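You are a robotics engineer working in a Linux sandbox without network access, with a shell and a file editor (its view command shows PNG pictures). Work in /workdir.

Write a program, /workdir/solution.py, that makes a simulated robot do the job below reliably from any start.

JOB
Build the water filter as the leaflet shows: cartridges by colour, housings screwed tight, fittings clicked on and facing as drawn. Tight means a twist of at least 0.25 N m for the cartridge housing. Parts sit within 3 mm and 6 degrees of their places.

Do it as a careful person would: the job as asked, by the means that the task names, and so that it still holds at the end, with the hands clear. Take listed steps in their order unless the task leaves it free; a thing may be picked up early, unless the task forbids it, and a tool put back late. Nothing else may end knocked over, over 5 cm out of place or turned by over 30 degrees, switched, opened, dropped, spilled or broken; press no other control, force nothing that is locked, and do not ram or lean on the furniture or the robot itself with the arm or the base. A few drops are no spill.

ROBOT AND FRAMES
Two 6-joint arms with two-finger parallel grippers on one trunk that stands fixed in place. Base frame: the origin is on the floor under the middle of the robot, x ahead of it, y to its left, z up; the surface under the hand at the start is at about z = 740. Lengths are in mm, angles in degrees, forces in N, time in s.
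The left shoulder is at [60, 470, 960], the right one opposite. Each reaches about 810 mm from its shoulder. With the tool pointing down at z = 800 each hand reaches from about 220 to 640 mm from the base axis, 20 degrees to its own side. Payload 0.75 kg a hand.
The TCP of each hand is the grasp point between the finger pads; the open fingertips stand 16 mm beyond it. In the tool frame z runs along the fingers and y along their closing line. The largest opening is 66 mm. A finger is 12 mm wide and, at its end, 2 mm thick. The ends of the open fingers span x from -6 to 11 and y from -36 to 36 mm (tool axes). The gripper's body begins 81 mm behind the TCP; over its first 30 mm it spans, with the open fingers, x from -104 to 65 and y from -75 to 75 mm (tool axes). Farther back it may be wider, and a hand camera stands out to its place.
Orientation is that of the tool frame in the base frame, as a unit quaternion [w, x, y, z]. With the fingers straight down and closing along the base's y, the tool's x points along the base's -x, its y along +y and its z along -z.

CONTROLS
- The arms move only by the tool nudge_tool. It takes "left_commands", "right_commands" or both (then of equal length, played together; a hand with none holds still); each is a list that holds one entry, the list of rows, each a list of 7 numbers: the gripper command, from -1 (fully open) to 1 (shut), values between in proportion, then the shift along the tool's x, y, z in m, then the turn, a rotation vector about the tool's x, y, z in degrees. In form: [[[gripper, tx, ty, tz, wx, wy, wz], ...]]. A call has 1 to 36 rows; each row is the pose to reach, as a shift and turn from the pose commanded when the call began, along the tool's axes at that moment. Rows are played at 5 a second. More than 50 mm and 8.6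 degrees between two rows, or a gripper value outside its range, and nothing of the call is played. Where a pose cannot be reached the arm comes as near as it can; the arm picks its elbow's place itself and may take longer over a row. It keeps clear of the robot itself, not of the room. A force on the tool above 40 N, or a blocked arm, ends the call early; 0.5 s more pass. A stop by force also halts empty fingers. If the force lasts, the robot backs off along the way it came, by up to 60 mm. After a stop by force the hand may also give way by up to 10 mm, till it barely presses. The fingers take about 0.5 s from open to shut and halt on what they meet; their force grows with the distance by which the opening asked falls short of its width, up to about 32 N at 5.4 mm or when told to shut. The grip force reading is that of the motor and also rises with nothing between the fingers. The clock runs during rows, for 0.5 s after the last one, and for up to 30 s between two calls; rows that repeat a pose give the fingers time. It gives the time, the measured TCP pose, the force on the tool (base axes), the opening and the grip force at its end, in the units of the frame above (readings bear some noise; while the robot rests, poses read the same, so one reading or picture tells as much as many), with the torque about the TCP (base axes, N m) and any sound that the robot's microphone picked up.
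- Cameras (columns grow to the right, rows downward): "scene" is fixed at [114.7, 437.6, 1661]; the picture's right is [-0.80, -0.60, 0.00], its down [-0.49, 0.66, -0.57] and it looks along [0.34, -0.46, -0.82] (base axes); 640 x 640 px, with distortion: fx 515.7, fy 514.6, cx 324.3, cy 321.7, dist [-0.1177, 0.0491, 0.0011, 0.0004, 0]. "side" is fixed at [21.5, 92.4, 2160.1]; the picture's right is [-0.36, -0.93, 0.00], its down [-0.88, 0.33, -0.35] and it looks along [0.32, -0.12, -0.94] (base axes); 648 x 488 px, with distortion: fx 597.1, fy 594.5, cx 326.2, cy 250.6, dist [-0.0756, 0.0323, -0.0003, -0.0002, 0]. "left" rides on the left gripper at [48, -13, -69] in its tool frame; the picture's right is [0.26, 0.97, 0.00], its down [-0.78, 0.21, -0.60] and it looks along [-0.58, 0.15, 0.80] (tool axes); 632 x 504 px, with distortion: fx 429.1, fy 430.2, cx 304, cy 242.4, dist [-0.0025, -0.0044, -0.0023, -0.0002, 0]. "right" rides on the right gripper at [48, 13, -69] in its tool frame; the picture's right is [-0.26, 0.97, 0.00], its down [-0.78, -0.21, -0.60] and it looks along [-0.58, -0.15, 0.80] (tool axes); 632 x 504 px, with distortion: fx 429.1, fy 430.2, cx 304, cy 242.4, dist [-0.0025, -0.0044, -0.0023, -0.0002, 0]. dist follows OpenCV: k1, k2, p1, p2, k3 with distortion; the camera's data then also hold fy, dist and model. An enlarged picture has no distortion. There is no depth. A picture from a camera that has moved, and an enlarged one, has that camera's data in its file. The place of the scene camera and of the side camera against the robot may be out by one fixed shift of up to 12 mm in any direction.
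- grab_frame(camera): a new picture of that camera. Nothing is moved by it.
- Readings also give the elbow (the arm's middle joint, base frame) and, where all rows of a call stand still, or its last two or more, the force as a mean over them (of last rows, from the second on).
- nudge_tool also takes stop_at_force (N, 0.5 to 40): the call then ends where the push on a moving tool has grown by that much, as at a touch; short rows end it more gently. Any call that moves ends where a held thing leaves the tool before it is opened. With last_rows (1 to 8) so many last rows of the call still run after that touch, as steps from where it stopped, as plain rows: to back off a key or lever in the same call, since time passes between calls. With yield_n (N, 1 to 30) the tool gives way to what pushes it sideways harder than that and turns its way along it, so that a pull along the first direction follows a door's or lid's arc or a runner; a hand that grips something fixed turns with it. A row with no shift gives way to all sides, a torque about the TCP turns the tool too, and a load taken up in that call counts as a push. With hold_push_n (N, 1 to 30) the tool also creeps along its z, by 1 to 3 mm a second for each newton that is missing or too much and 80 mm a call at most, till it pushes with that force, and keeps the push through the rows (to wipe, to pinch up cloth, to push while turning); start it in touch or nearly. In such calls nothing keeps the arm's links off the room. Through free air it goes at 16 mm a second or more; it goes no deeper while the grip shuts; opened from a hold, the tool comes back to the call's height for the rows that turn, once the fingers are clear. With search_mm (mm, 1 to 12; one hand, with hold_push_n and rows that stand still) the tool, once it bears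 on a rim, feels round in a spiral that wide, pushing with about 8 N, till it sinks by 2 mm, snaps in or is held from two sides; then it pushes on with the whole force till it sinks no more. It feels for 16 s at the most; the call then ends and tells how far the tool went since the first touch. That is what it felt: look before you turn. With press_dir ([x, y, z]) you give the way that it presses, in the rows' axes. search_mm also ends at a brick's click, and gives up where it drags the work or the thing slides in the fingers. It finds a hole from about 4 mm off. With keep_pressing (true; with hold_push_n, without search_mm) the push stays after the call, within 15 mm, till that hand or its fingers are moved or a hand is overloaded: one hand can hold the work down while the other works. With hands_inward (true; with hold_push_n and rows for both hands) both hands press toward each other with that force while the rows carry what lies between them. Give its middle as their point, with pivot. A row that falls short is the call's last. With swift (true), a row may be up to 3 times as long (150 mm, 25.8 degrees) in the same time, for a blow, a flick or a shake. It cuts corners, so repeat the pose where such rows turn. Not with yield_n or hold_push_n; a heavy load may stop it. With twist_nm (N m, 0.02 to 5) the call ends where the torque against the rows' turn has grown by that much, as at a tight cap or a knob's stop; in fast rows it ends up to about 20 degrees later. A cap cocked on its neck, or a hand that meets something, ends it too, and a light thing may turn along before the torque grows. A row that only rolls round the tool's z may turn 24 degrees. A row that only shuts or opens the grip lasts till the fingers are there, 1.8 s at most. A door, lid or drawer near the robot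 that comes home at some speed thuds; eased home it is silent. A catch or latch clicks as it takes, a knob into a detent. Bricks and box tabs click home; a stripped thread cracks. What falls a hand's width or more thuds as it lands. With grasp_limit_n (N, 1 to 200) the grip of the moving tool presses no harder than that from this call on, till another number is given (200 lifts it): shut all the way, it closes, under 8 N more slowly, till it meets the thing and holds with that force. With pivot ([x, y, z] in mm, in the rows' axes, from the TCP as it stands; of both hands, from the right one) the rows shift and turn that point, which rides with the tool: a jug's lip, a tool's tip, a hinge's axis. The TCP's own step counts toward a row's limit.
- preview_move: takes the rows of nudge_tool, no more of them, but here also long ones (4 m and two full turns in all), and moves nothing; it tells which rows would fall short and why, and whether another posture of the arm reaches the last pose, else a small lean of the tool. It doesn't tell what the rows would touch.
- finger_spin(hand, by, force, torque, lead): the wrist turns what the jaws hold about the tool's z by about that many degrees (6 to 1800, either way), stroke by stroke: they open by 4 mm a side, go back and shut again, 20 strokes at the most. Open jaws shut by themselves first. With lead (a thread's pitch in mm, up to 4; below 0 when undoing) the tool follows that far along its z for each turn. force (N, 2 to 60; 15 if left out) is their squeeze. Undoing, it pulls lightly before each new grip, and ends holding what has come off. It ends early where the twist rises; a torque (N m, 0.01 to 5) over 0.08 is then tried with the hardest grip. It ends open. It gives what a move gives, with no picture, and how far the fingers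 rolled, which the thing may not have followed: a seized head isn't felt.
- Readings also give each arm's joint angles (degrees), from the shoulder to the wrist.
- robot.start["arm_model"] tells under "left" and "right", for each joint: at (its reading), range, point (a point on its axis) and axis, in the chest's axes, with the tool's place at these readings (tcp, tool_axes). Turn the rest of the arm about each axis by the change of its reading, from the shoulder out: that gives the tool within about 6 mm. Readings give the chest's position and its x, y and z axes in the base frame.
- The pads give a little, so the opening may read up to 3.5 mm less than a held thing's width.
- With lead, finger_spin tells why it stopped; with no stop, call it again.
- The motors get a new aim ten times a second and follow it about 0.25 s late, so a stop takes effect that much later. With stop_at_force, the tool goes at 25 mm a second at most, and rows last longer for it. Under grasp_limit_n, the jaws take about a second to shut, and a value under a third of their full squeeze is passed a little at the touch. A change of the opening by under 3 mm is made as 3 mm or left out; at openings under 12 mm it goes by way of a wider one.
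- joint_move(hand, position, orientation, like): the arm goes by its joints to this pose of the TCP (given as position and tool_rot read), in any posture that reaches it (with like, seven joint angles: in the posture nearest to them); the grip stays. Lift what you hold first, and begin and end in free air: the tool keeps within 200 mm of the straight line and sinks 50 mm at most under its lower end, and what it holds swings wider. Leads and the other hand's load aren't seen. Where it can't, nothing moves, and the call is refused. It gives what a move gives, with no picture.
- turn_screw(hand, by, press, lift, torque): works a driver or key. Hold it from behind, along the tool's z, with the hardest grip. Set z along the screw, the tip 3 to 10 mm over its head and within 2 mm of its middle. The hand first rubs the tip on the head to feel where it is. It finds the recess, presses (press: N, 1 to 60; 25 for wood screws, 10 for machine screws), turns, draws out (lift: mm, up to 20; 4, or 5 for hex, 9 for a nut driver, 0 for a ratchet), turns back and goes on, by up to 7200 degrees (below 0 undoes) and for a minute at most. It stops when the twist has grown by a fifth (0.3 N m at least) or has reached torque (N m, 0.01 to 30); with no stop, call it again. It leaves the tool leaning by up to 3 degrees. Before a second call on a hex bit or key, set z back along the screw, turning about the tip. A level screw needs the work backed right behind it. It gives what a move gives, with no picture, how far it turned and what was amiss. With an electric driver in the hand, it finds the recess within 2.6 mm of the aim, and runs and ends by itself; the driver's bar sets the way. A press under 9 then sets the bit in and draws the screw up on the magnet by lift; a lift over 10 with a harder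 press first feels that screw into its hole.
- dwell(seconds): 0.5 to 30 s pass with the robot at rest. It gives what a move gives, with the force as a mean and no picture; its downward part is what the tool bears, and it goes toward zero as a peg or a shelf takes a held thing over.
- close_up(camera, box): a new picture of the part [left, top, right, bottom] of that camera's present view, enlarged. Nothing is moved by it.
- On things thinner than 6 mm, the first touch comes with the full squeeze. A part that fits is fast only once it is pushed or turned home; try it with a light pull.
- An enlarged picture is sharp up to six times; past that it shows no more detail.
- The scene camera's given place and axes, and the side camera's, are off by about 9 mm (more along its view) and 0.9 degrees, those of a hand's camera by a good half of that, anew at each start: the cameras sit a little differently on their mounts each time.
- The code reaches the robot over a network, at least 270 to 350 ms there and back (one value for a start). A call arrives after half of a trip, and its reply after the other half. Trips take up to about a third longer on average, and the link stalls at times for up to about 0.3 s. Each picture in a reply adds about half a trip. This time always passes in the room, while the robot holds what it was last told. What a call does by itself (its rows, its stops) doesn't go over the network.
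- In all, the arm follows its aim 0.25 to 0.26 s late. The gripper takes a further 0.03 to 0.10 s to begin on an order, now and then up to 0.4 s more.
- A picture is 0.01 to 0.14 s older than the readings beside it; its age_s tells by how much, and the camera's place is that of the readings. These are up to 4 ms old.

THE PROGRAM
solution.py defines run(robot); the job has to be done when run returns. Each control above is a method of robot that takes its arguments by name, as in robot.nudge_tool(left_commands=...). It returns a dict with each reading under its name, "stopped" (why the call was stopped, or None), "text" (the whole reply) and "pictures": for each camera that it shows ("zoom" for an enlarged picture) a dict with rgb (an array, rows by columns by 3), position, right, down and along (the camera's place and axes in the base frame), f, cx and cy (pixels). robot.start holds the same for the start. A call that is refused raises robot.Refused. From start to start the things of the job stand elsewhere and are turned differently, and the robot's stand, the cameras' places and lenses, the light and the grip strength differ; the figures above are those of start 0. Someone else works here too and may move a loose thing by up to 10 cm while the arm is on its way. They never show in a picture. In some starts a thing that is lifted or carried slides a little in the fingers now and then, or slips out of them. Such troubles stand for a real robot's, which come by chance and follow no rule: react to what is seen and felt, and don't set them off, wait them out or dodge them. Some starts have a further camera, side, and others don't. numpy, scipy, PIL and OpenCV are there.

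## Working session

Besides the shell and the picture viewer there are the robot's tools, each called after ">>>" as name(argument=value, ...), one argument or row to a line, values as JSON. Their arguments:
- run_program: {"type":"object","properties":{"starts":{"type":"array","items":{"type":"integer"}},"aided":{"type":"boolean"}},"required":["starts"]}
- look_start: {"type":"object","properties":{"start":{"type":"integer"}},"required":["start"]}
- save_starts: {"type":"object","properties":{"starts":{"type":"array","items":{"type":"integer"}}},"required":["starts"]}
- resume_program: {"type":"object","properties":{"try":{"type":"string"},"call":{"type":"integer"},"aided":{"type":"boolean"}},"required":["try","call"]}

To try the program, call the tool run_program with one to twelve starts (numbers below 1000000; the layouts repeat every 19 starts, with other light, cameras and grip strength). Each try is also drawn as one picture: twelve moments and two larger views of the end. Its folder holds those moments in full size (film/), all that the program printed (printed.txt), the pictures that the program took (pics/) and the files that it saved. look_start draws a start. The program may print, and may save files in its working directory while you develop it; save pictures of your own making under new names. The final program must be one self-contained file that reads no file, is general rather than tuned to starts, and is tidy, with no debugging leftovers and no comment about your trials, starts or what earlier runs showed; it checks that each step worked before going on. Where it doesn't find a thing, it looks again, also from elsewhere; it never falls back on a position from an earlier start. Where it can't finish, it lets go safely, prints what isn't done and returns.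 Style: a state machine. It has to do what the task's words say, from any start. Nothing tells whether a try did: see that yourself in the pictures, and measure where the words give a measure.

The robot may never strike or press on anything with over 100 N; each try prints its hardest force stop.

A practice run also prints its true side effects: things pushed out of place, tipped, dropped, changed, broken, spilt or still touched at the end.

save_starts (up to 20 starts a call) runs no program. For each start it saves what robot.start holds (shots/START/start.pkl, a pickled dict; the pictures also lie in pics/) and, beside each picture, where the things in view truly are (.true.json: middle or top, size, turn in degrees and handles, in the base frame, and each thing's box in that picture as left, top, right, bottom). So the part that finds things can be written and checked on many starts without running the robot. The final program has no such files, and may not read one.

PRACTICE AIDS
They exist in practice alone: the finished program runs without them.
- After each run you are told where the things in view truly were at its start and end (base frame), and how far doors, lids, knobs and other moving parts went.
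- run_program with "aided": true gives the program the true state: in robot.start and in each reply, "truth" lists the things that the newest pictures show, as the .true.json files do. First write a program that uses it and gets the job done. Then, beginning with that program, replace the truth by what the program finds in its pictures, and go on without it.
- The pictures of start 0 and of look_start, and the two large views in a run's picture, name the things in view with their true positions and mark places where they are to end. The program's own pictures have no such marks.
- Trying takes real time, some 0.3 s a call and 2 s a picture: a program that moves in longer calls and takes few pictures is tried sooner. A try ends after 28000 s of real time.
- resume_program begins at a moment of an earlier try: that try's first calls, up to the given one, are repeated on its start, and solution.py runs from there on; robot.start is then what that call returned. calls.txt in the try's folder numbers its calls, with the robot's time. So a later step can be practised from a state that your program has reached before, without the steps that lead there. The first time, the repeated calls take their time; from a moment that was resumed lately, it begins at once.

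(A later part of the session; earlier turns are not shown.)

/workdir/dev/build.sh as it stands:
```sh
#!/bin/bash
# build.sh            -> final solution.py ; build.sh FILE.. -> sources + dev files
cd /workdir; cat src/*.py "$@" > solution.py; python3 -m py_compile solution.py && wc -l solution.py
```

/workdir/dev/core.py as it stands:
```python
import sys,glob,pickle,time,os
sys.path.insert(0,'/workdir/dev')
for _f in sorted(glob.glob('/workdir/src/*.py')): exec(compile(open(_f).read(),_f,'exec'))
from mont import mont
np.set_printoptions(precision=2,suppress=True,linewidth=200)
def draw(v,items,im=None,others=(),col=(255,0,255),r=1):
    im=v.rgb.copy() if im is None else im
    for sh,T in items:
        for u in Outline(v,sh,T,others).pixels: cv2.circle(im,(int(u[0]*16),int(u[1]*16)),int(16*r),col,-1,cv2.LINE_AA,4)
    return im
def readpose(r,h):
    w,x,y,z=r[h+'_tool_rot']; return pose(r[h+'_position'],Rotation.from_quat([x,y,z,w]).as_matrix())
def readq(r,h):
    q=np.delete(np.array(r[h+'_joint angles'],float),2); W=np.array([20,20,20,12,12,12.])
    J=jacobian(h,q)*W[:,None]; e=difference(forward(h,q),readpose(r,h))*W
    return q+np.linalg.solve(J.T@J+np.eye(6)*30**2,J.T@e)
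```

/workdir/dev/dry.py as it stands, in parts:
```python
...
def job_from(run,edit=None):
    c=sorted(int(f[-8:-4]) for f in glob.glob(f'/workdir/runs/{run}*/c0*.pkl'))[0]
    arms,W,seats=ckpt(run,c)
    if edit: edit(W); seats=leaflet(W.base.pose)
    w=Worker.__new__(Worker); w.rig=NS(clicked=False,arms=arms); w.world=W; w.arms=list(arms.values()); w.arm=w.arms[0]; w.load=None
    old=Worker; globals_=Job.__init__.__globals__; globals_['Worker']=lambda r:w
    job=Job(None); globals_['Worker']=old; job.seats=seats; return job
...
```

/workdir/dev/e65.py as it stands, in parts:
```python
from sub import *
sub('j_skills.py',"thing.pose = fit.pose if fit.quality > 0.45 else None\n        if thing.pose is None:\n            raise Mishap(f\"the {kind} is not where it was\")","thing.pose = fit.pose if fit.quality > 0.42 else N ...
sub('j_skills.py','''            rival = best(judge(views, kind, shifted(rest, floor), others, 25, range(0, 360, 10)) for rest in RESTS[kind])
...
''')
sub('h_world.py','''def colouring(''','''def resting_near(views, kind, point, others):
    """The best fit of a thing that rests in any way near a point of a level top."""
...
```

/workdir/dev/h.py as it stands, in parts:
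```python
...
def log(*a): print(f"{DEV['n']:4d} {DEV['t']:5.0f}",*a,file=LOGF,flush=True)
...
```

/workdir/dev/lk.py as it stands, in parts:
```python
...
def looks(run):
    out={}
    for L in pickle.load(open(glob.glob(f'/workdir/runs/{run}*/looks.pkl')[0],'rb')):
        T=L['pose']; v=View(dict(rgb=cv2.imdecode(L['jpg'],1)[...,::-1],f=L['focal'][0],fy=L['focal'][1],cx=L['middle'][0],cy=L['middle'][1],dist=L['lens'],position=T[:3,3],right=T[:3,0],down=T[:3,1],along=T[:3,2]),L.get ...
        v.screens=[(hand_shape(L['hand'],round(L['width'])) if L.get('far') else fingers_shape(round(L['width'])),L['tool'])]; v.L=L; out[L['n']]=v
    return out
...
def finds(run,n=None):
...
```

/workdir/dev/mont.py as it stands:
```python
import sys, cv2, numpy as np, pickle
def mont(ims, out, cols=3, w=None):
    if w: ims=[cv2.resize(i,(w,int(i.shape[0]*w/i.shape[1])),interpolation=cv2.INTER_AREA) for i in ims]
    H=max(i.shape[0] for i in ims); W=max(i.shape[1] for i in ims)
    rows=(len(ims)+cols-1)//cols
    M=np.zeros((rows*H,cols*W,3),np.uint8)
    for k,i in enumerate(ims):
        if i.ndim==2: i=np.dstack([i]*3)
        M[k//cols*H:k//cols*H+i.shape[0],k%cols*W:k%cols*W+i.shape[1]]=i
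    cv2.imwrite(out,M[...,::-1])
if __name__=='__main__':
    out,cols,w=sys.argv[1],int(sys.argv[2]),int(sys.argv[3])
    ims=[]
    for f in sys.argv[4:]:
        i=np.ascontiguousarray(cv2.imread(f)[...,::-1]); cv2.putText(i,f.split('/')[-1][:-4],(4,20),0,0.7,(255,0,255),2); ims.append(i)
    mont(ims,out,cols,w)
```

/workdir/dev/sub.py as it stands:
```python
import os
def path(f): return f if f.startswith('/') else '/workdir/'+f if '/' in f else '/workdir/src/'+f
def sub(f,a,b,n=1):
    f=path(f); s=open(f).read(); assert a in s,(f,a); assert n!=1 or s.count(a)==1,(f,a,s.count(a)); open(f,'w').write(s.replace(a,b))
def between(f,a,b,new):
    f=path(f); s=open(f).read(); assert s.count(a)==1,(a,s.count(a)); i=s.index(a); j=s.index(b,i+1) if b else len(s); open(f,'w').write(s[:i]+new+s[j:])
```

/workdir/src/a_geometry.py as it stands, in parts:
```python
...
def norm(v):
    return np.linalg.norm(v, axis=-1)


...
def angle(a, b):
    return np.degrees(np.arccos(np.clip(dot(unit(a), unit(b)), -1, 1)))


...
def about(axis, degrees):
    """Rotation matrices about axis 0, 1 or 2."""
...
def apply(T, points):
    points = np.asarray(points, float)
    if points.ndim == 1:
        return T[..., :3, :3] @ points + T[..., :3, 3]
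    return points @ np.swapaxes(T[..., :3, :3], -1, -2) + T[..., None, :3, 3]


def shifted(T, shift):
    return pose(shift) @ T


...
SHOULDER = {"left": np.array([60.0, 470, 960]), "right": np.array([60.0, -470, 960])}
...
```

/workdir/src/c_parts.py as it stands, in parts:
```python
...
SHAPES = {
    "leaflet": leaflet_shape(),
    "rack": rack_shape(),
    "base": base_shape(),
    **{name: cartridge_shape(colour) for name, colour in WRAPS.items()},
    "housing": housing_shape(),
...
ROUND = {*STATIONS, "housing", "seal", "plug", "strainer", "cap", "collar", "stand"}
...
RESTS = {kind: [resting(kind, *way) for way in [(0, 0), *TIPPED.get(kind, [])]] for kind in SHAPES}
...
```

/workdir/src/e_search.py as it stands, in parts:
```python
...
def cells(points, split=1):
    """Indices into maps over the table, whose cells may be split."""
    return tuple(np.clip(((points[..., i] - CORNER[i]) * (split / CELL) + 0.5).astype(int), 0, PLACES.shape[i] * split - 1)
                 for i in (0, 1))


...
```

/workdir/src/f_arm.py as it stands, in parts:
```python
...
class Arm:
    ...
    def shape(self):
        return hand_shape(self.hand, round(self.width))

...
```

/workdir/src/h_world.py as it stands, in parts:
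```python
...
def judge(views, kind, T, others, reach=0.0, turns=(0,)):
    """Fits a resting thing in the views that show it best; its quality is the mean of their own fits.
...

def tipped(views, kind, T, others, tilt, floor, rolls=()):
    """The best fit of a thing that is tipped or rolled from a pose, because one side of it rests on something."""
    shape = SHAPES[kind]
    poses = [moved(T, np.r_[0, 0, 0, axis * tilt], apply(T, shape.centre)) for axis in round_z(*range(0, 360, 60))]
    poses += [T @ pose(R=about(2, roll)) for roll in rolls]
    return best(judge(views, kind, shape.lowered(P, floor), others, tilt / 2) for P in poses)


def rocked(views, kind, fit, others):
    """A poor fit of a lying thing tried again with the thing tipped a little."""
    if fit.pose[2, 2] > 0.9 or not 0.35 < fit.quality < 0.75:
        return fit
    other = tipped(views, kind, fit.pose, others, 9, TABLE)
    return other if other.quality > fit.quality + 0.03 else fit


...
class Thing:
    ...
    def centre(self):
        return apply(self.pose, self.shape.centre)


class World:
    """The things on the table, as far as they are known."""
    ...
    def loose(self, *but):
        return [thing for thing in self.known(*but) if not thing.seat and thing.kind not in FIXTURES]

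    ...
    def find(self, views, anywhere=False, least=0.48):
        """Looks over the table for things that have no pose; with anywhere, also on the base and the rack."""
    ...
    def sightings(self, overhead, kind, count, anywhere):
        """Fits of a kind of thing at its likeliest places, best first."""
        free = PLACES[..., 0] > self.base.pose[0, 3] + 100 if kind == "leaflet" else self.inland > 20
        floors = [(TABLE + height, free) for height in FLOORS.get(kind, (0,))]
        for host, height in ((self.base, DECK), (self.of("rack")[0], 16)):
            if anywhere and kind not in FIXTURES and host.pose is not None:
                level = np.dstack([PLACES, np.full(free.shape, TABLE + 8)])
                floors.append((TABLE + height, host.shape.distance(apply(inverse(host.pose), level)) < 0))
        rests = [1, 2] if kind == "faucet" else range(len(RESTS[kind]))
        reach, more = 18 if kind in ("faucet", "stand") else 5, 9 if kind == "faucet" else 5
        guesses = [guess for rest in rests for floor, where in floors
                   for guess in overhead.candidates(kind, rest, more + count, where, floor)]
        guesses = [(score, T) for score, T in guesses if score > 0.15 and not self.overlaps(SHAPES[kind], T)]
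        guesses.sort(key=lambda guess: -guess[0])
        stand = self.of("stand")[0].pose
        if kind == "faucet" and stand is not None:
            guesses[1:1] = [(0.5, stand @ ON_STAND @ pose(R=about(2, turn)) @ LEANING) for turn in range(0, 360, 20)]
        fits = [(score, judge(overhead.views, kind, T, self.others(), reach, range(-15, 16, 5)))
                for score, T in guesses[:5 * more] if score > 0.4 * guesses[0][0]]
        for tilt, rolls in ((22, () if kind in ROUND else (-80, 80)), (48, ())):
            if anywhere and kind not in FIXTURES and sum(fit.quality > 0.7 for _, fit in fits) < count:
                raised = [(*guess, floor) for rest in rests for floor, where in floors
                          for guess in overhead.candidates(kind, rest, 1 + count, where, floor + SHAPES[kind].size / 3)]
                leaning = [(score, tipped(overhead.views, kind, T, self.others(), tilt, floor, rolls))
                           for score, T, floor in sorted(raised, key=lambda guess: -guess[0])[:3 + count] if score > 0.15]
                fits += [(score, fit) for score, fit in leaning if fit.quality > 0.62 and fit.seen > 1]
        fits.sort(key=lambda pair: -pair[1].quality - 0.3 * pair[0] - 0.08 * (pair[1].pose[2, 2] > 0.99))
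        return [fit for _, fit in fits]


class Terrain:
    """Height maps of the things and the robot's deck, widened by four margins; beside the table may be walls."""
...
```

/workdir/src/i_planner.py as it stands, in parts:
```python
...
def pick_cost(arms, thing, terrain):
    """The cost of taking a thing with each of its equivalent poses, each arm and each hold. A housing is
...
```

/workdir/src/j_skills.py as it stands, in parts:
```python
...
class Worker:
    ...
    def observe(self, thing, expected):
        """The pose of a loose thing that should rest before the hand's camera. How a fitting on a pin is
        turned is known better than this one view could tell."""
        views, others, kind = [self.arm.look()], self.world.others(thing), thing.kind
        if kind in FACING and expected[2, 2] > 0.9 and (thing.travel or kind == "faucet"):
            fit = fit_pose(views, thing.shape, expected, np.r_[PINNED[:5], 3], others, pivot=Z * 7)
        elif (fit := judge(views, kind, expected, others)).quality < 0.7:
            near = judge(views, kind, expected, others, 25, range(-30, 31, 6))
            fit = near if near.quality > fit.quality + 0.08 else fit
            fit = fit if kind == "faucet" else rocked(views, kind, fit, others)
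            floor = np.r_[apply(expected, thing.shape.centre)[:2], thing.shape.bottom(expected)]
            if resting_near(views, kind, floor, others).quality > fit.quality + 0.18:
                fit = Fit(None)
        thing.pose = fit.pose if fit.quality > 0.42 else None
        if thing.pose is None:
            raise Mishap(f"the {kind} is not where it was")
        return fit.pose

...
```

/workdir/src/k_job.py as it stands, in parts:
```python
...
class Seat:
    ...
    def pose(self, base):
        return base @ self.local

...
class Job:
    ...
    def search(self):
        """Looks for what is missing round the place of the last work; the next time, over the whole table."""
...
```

View /workdir/v/a.png

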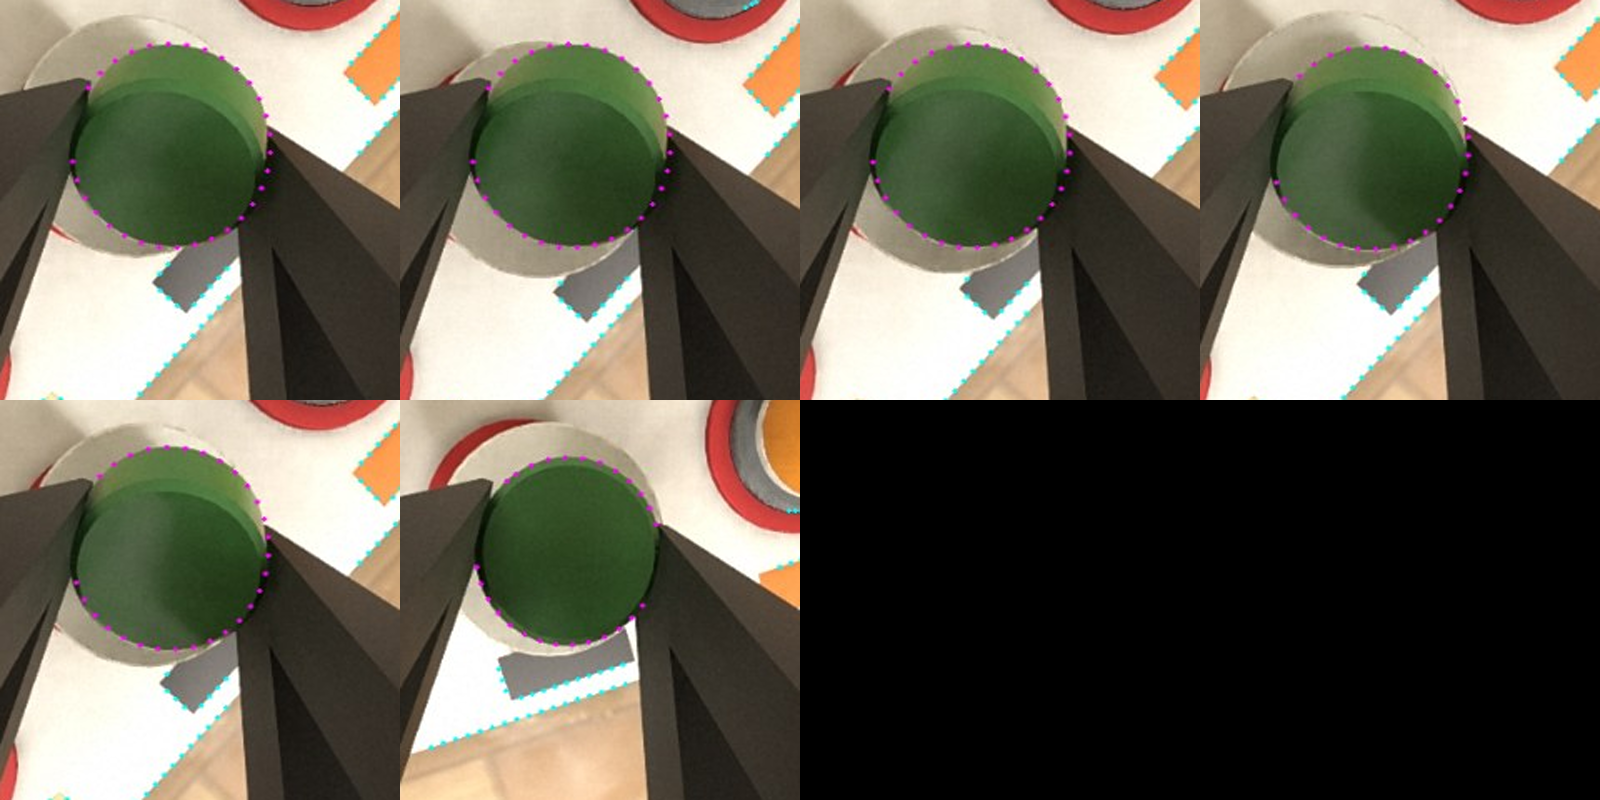

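```bash
cd /workdir/dev && cat > t45.py <<'E'
from lk import *
run='053_start87'
views,W,args=finds(run); 
_s=World.sightings
def sg(self,ov,kind,count,anywhere):
    fs=_s(self,ov,kind,count,anywhere)
    if kind=='plug':
        for f in fs[:12]: print(round(f.quality,2),round(f.seen,2),apply(f.pose,SHAPES[kind].centre).round(),round(angle(f.pose[:3,2],Z)))
    return fs
World.sightings=sg; W.find(views,*args)
Ls=looks(run)
for n in (211,214):
    v=Ls[n]; oth=[(SHAPES[k],P) for k,P in v.L['things'] if P is not None and k!='plug']
    for r in RESTS['plug']:
        f=judge([v],'plug',shifted(r,np.array([376,331,740.])),oth,25,range(0,360,10)); print(n,round(angle(r[:3,2],Z)),round(f.quality,2),apply(f.pose,SHAPES['plug'].centre).round(),round(angle(f.pose[:3,2],Z)))
E
python3 t45.py; grep -n "RESTS" -A8 ../src/c_parts.py | head -50; cd ../runs/053_start87; python3 ../../dev/mont.py /workdir/v/a.png 2 632 p0211obs_plug.jpg p0214obs_plug.jpg
```

```text
0.94 4.0 [608.  72. 749.] 0
0.75 4.0 [276. 331. 750.] 0
0.77 4.0 [612.  73. 749.] 62
0.66 4.0 [275. 334. 752.] 60
0.66 4.0 [606.  72. 749.] 86
0.64 3.85 [610.  72. 750.] 57
0.57 4.0 [379. 330. 749.] 0
0.63 3.87 [610.  73. 751.] 84
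0.61 4.0 [276. 329. 751.] 46
0.61 4.0 [607.  72. 749.] 65
0.59 4.0 [273. 331. 753.] 54
0.59 4.0 [605.  73. 753.] 84
211 0 0.9 [380. 331. 749.] 0
211 90 0.29 [379. 330. 751.] 92
211 62 0.56 [377. 334. 749.] 53
211 180 0.49 [378. 332. 749.] 180
214 0 0.77 [379. 330. 749.] 0
214 90 0.4 [379. 331. 750.] 93
214 62 0.48 [371. 327. 747.] 62
214 180 0.48 [372. 328. 749.] 180
137:RESTS = {kind: [resting(kind, *way) for way in [(0, 0), *TIPPED.get(kind, [])]] for kind in SHAPES}
138-ON_STAND, STAND_PIN = pose(Z * 10.4), 14.3
139-LEANING = pose(Z * 1.8, about(1, 4.5))
140-
141-OPEN = 66.0
142-TIP = np.array([3.0, 0, 16])
143-FINGER = np.array([(x, y, z) for z, xs, ys in (
144-    (16.3, (-1, 8), (0, 2)), (-30, (-17, 21), (4,)), (-30, (-9, 13), (25,)), (-47, (-24, 28), (5.5,)),
145-    (-47, (-20, 24), (28.5,)), (-73, (-24, 28), (8, 28.5))) for x in xs for y in ys])
```

View /workdir/v/a.png

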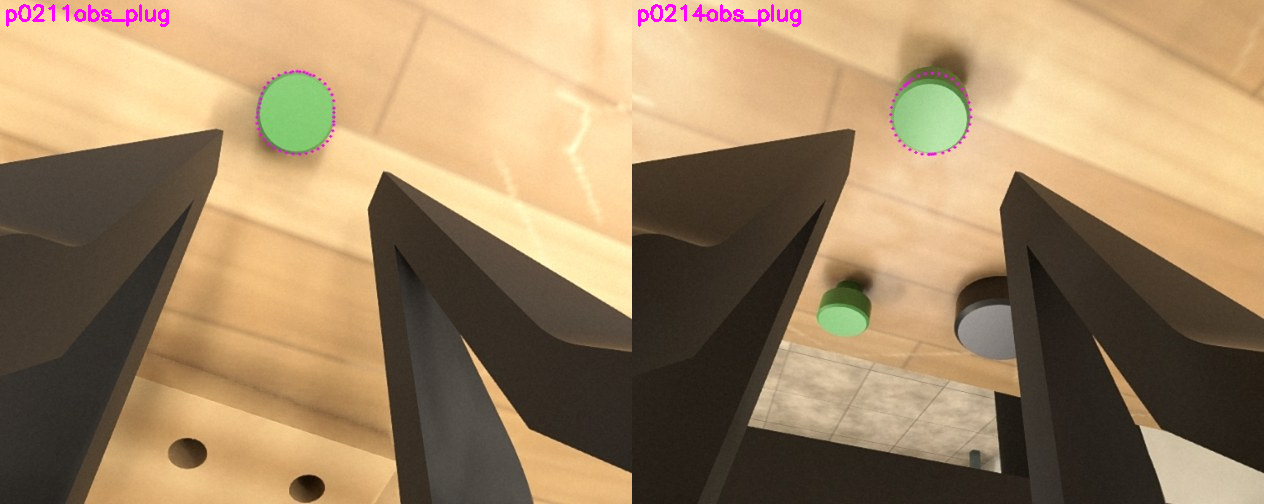

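```bash
cd /workdir/dev && python3 - <<'E'
from sub import sub
sub('h_world.py','''def tipped(views''','''def credit(kind, fit):
    """The quality of a fit, but less for a round thing that would not come to rest like that by itself."""
    tilts = angle(np.array([fit.pose, *RESTS[kind]])[:, :3, 2], Z)
    return fit.quality - 0.01 * min(*abs(tilts[1:] - tilts[0]), 15) * (kind in ROUND)


def tipped(views''')
sub('h_world.py','''    return other if other.quality > fit.quality + 0.03 else fit''','''    return other if credit(kind, other) > credit(kind, fit) + 0.03 else fit''')
sub('h_world.py','''-pair[1].quality - 0.3 * pair[0]''','''-credit(kind, pair[1]) - 0.3 * pair[0]''')
sub('j_skills.py','''        elif (fit := judge(views, kind, expected, others)).quality < 0.7:''','''        elif credit(kind, fit := judge(views, kind, expected, others)) < 0.7:''')
sub('j_skills.py','''.quality > fit.quality + 0.18:''','''.quality > credit(kind, fit) + 0.18:''')
E
cat t29.py par.sh; grep -n "^ROUND\|^TIPPED\|^FACING\|^CLICKING" -A1 ../src/c_parts.py; grep -n "class Fit" -A14 ../src/d_vision.py
```

```text
"""finder regression on the survey views of runs"""
from lk import *
import json
NAME={'seal':'housing seal','plug':'plug','strainer':'strainer','collar':'collar','housing':'cartridge housing','sediment':'sediment','carbon':'carbon','resin':'resin'}
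def truth(s):
    seen={}
    for f in glob.glob(f'/workdir/shots/{s%19}/pics/*.true.json'):
        for t in json.load(open(f))['things']: seen[t['name']+str(int(t['centre'][0]))]=t
    return list(seen.values())
for run in sys.argv[1:]:
    s=int(run.split('start')[1]); views,W,args=finds(run); t0=time.time(); W.find(views); dt=time.time()-t0; tr=truth(s); tb=[t for t in tr if 'base' in t['name']][0]
    M=W.base.pose@inverse(pose([*tb['centre'][:2],TABLE],about(2,tb['yaw']))); txt=[]
    for t in W.things[1:]:
        if t.pose is None: txt.append(t.kind.upper()+' MISSING'); continue
        us=[u for u in tr if t.kind in NAME and NAME[t.kind] in u['name']]; f=judge(views,t.kind,t.pose,W.others(t)); x=''
        if us:
            u=min(us,key=lambda u:norm((t.centre-apply(M,u['centre']))[:2])); e=norm((t.centre-apply(M,u['centre']))[:2]); x+=f'e{e:.0f}'*int(e>3)
        if t.kind=='housing':
            c=t.centre; g=judge(views,'housing',moved(t.pose,np.r_[0,0,0,np.cross(t.pose[:3,2],Z if abs(t.pose[2,2])<.5 else X)*180],c),W.others(t),6,range(-6,7,3)); x+=f"f{g.quality*100:.0f}"+(f"y{wrap(heading(t.pose[:3,2])-u['yaw']):.0f}" if abs(t.pose[2,2])<.5 else '^' if t.pose[2,2]>0 else 'v')
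        if x or f.quality<.62 or t.kind in('faucet',): txt.append(f"{t.kind[:4]} {f.quality*100:.0f}{x}")
    print(s,s%19,f'{dt:.0f}s',', '.join(txt),flush=True); pickle.dump(([(t.pose,t.travel) for t in W.things],W.inland),open(f'/workdir/dev/w_{run}.pkl','wb'))
#!/bin/bash
# par.sh script.py a b c .. : splits the arguments over two processes
cd /workdir/dev; export OMP_NUM_THREADS=1 OPENBLAS_NUM_THREADS=1; s=$1; shift; n=$(( ($#+1)/2 ))
python3 $s ${@:1:$n} > /tmp/a 2>&1 & python3 $s ${@:$((n+1))} > /tmp/b 2>&1; wait; cat /tmp/a /tmp/b
114:ROUND = {*STATIONS, "housing", "seal", "plug", "strainer", "cap", "collar", "stand"}
115:FACING = {"gauge", "elbow", "faucet"}
116:CLICKING = FACING | {"cap"}
117-COUNTS = {"seal": 3, "plug": 3, "housing": 3, "collar": 2}
--
127:TIPPED = {
128-    **{name: [(90, 0)] for name in STATIONS},
150:class Fit:
151-    """A fitted pose, the share of edges that agree with it, and its information matrix."""
152-
153-    def __init__(self, T, quality=0.0, seen=0.0, information=np.zeros((6, 6))):
154-        self.pose, self.quality, self.seen, self.information = T, quality, seen, information
155-
156-
157-def fit_pose(views, shape, T, stiffness, others=(), reach=4.0, anchor=None, rounds=8, pivot=None):
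158-    """Moves a shape onto the edges in the views; stiffness ties it, about a pivot, to the anchor pose.
159-    The outline may also swell a little, so that its size is not taken for its distance."""
160-    anchor, pivot = T if anchor is None else anchor, shape.centre if pivot is None else pivot
161-    stiffness = np.diag(np.r_[stiffness, 16] + 1e-3)
162-    fit = Fit(T)
163-    for share in np.minimum(np.geomspace(1.4, 0.15, rounds), 1):
164-        centre = apply(T, pivot)
```

```bash
cd /workdir/dev && time ./par.sh t29.py 053_start81 053_start82 053_start83 053_start84 053_start85 053_start86 053_start87 053_start88 050_start58 050_start59 050_start60 050_start61 | cut -c1-200
```

```text
81 5 41s hous 83e3f58y-1, hous 75f66^, hous 79f63^, plug 87e4, plug 89e4, resi 70e4, sedi 75e4, fauc 82
82 6 38s hous 68f54^, hous 85f67y0, hous 80f57^, fauc 77
83 7 35s hous 80f66y-0, hous 83f65y0, hous 87f63y-0, fauc 80
84 8 35s hous 82f67y-1, hous 87f65y-0, hous 79f62^, fauc 77
85 9 35s hous 84e3f69y1, hous 78f57^, hous 80f58^, fauc 76
86 10 36s hous 84f63y0, hous 82f67y-0, hous 78f60^, fauc 79
87 11 40s hous 81f65y-0, hous 82f63y-0, hous 72f60^, fauc 78
88 12 38s seal 93e4, hous 83f69y-2, hous 81f68y-1, hous 82f60^, plug 89e4, plug 91e3, fauc 76
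58 1 36s hous 80f66y-0, hous 84f54y-1, hous 78f58^, fauc 79
59 2 37s hous 82f60y0, hous 83f64y1, hous 83f62y1, fauc 74
60 3 33s hous 80f69y0, hous 88f62y-0, hous 89f63y0, fauc 79
61 4 34s seal 91e136, seal 95e68, hous 86f65y89, hous 83f63y90, hous 74f57^, fauc 82
real	4m2.399s
user	7m59.359s
sys	0m0.784s
```

```bash
cd /workdir/dev && cat > t47.py <<'E'
"""chance that a thing moved by someone can no longer be picked (terrain: all as at the survey, plus what is seated before its step)"""
from dry import *
rng=np.random.default_rng(0)
for run in sys.argv[1:]:
    job=job_from(run); W=job.world; arms=job.worker.arms; out=[]; tot=0; n=0
    for th in W.loose():
        if th.kind=='seal': continue
        n+=1; r=min(norm(th.centre[:2]-s[:2]) for s in SHOULDER.values())
        if r<640: continue
        P=th.pose; terr=Terrain(W,th); bad=0; ok=0; rs=[]
        for k in range(200):
            d=rng.uniform(45,100)*about(2,rng.uniform(0,360))[:,0]; T=shifted(P,d); pts=apply(T,th.shape.cloud)
            if terr.room[cells(pts,2)].min()<8 or W.inland[cells(pts)].min()<10: continue
            th.pose=T; c=pick_cost(arms,th,terr).min(); ok+=1
            if c==np.inf: bad+=1; rs.append(int(min(norm(th.centre[:2]-s[:2]) for s in SHOULDER.values())))
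            if ok==16: break
        th.pose=P; tot+=bad/max(ok,1); out.append(f'{th.kind[:4]} r{r:.0f} {bad}/{ok} {sorted(rs)[:1]+sorted(rs)[-1:]}')
    print(run,int(run.split('start')[1])%19,f'P={tot/n:.3f}','; '.join(out),flush=True)
E
ls -d ../runs/0{46,49,50,51,52,53}_* | sed 's/.*runs.//' | awk -F start '{k=$2%19; if(!(k in a)){a[k]=$0; print $0}}' | tr '\n' ' ' > /tmp/layouts; cat /tmp/layouts; time ./par.sh t47.py $(cat /tmp/layouts) | cut -c1-220
```

```text
046_start42 046_start44 046_start45 046_start54 049_start48 049_start49 049_start50 049_start51 049_start55 049_start66 050_start58 050_start59 050_start60 050_start62 051_start65 051_start71 051_start72 052_start75 052_start76 046_start42 4 P=0.016 plug r650 0/16 []; stra r729 4/16 [747, 793]
046_start44 6 P=0.027 gaug r659 7/16 [687, 717]
046_start45 7 P=0.000 
046_start54 16 P=0.023 plug r713 3/16 [682, 762]; elbo r678 3/16 [729, 740]
049_start48 10 P=0.016 plug r677 0/16 []; elbo r646 4/16 [697, 723]
049_start49 11 P=0.004 plug r677 1/16 [743, 743]; stra r643 0/16 []; fauc r677 0/0 []
049_start50 12 P=0.051 hous r673 0/16 []; plug r693 7/16 [736, 775]; stra r672 6/16 [703, 771]
049_start51 13 P=0.023 plug r648 0/16 []; cap r665 4/16 [738, 763]; stra r690 2/16 [748, 766]
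049_start55 17 P=0.039 plug r686 7/16 [711, 750]; plug r721 3/16 [771, 797]
049_start66 9 P=0.074 hous r698 2/16 [761, 770]; plug r678 5/16 [728, 754]; elbo r675 12/16 [696, 748]
050_start58 1 P=0.023 plug r690 2/16 [756, 761]; elbo r682 4/16 [720, 746]
050_start59 2 P=0.031 cap r725 8/16 [725, 778]
050_start60 3 P=0.094 hous r702 10/16 [737, 775]; hous r648 0/16 []; cap r719 14/16 [728, 780]
050_start62 5 P=0.000 
051_start65 8 P=0.035 plug r679 2/16 [751, 754]; elbo r676 7/16 [704, 747]
051_start71 14 P=0.000 plug r640 0/16 []; plug r655 0/16 []
051_start72 15 P=0.043 plug r731 7/16 [748, 795]; cap r641 3/16 [594, 655]; coll r663 1/16 [707, 707]
052_start75 18 P=0.012 cap r724 2/16 [740, 742]; elbo r658 1/16 [709, 709]
052_start76 0 P=0.031 plug r696 1/16 [750, 750]; plug r689 1/16 [748, 748]; stra r647 0/16 []; coll r702 6/16 [738, 796]
real	0m11.215s
user	0m20.311s
sys	0m0.322s
```

```bash
cd /workdir && grep -h "turn (.*True" runs/053_*/log.txt runs/050_*/log.txt | sed 's/  */ /g' | sed 's/F \[.*lean/lean/' | awk '{ $1="";$2=""; print}' | sed 's/\] lean \([0-9]*\).*/] lean \1/' | awk '{s=$0; n=length(s); print substr(s, n>48? n-48:1)}' | paste - - | column -t -s$'\t' | cut -c1-130
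```

```text
bash: column: command not found
```

```bash
cd /workdir && python3 - <<'E'
import glob,re
out=[]
for f in sorted(glob.glob('runs/05[03]_*/log.txt')):
    tw=[];n=0
    for l in open(f):
        if 'TIGHTEN' in l: tw=[];n=0
        m=re.search(r'turn \((\d+), (\w+)\) \[([^\]]*)\].*lean ([\d.]+)',l)
        if m:
            tw+=list(map(int,m[3].split())); n+=int(m[1])*10
            if m[2]=='True':
                import statistics as s
                out.append(f"{f[14:16]} {n:4d}deg med{s.median(tw):3.0f} last {tw[-4:]} l{float(m[4]):.0f}".ljust(52))
for k in range(0,len(out),2): print(*out[k:k+2])
E
```

```text
58  720deg med  9 last [10, 12, 12, 58] l30          58  770deg med  7 last [2, 7, 36, 126] l0           
58  720deg med  6 last [7, 6, 3, 52] l0              59  720deg med 10 last [6, 12, 16, 77] l40          
59  720deg med  9 last [9, 11, 9, 59] l30            59  720deg med  7 last [7, 7, 37, 81] l25           
60  720deg med 11 last [11, 15, 23, 84] l40          60  720deg med 10 last [11, 16, 24, 91] l35         
60  720deg med  9 last [14, 14, 15, 61] l20          61  740deg med  6 last [10, 8, 37, 102] l0          
61  720deg med  7 last [7, 5, 2, 46] l0              61  720deg med  8 last [9, 6, 9, 50] l0             
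62  720deg med 10 last [11, 8, 40, 113] l40          62  720deg med  7 last [8, 7, 21, 68] l20           
62  730deg med  6 last [8, 3, 21, 75] l0             68  720deg med  8 last [10, 12, 25, 108] l35        
68  720deg med  8 last [5, 8, 27, 88] l20            68  720deg med  8 last [9, 9, 14, 55] l20           
81  710deg med  8 last [10, 8, 10, 63] l35           81  720deg med  7 last [5, 16, 24, 93] l20          
81  730deg med  6 last [7, 6, 30, 70] l0             82  720deg med  8 last [12, 11, 16, 62] l30         
82  720deg med  7 last [0, 8, 7, 47] l0              82  730deg med  7 last [9, 8, 6, 46] l0             
83  730deg med  7 last [6, 3, 38, 93] l0             83  730deg med 10 last [8, 8, 48, 115] l0           
83  750deg med  9 last [6, 8, 17, 90] l0             84  720deg med  9 last [11, 14, 46, 110] l35        
84  720deg med  7 last [4, 11, 18, 94] l20           84  720deg med  6 last [8, 13, 10, 68] l20          
85  720deg med 11 last [9, 14, 12, 62] l35           85  720deg med  9 last [12, 13, 14, 50] l30         
85  720deg med  6 last [8, 7, 8, 47] l0              86  720deg med  9 last [9, 13, 37, 99] l35          
86  720deg med  8 last [5, 6, 19, 93] l0             86  750deg med  8 last [5, 5, 10, 64] l0            
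87  730deg med  9 last [11, 12, 31, 92] l35          87  720deg med  9 last [11, 10, 23, 91] l20         
87  720deg med  7 last [12, 10, 12, 67] l20          88  730deg med  9 last [15, 27, 45, 92] l30         
88  750deg med  7 last [4, 10, 16, 63] l0            88  730deg med  7 last [8, 5, 43, 106] l0           
```

```bash
cd /workdir && dev/build.sh dev/h.py
```

```text
2828 solution.py
```

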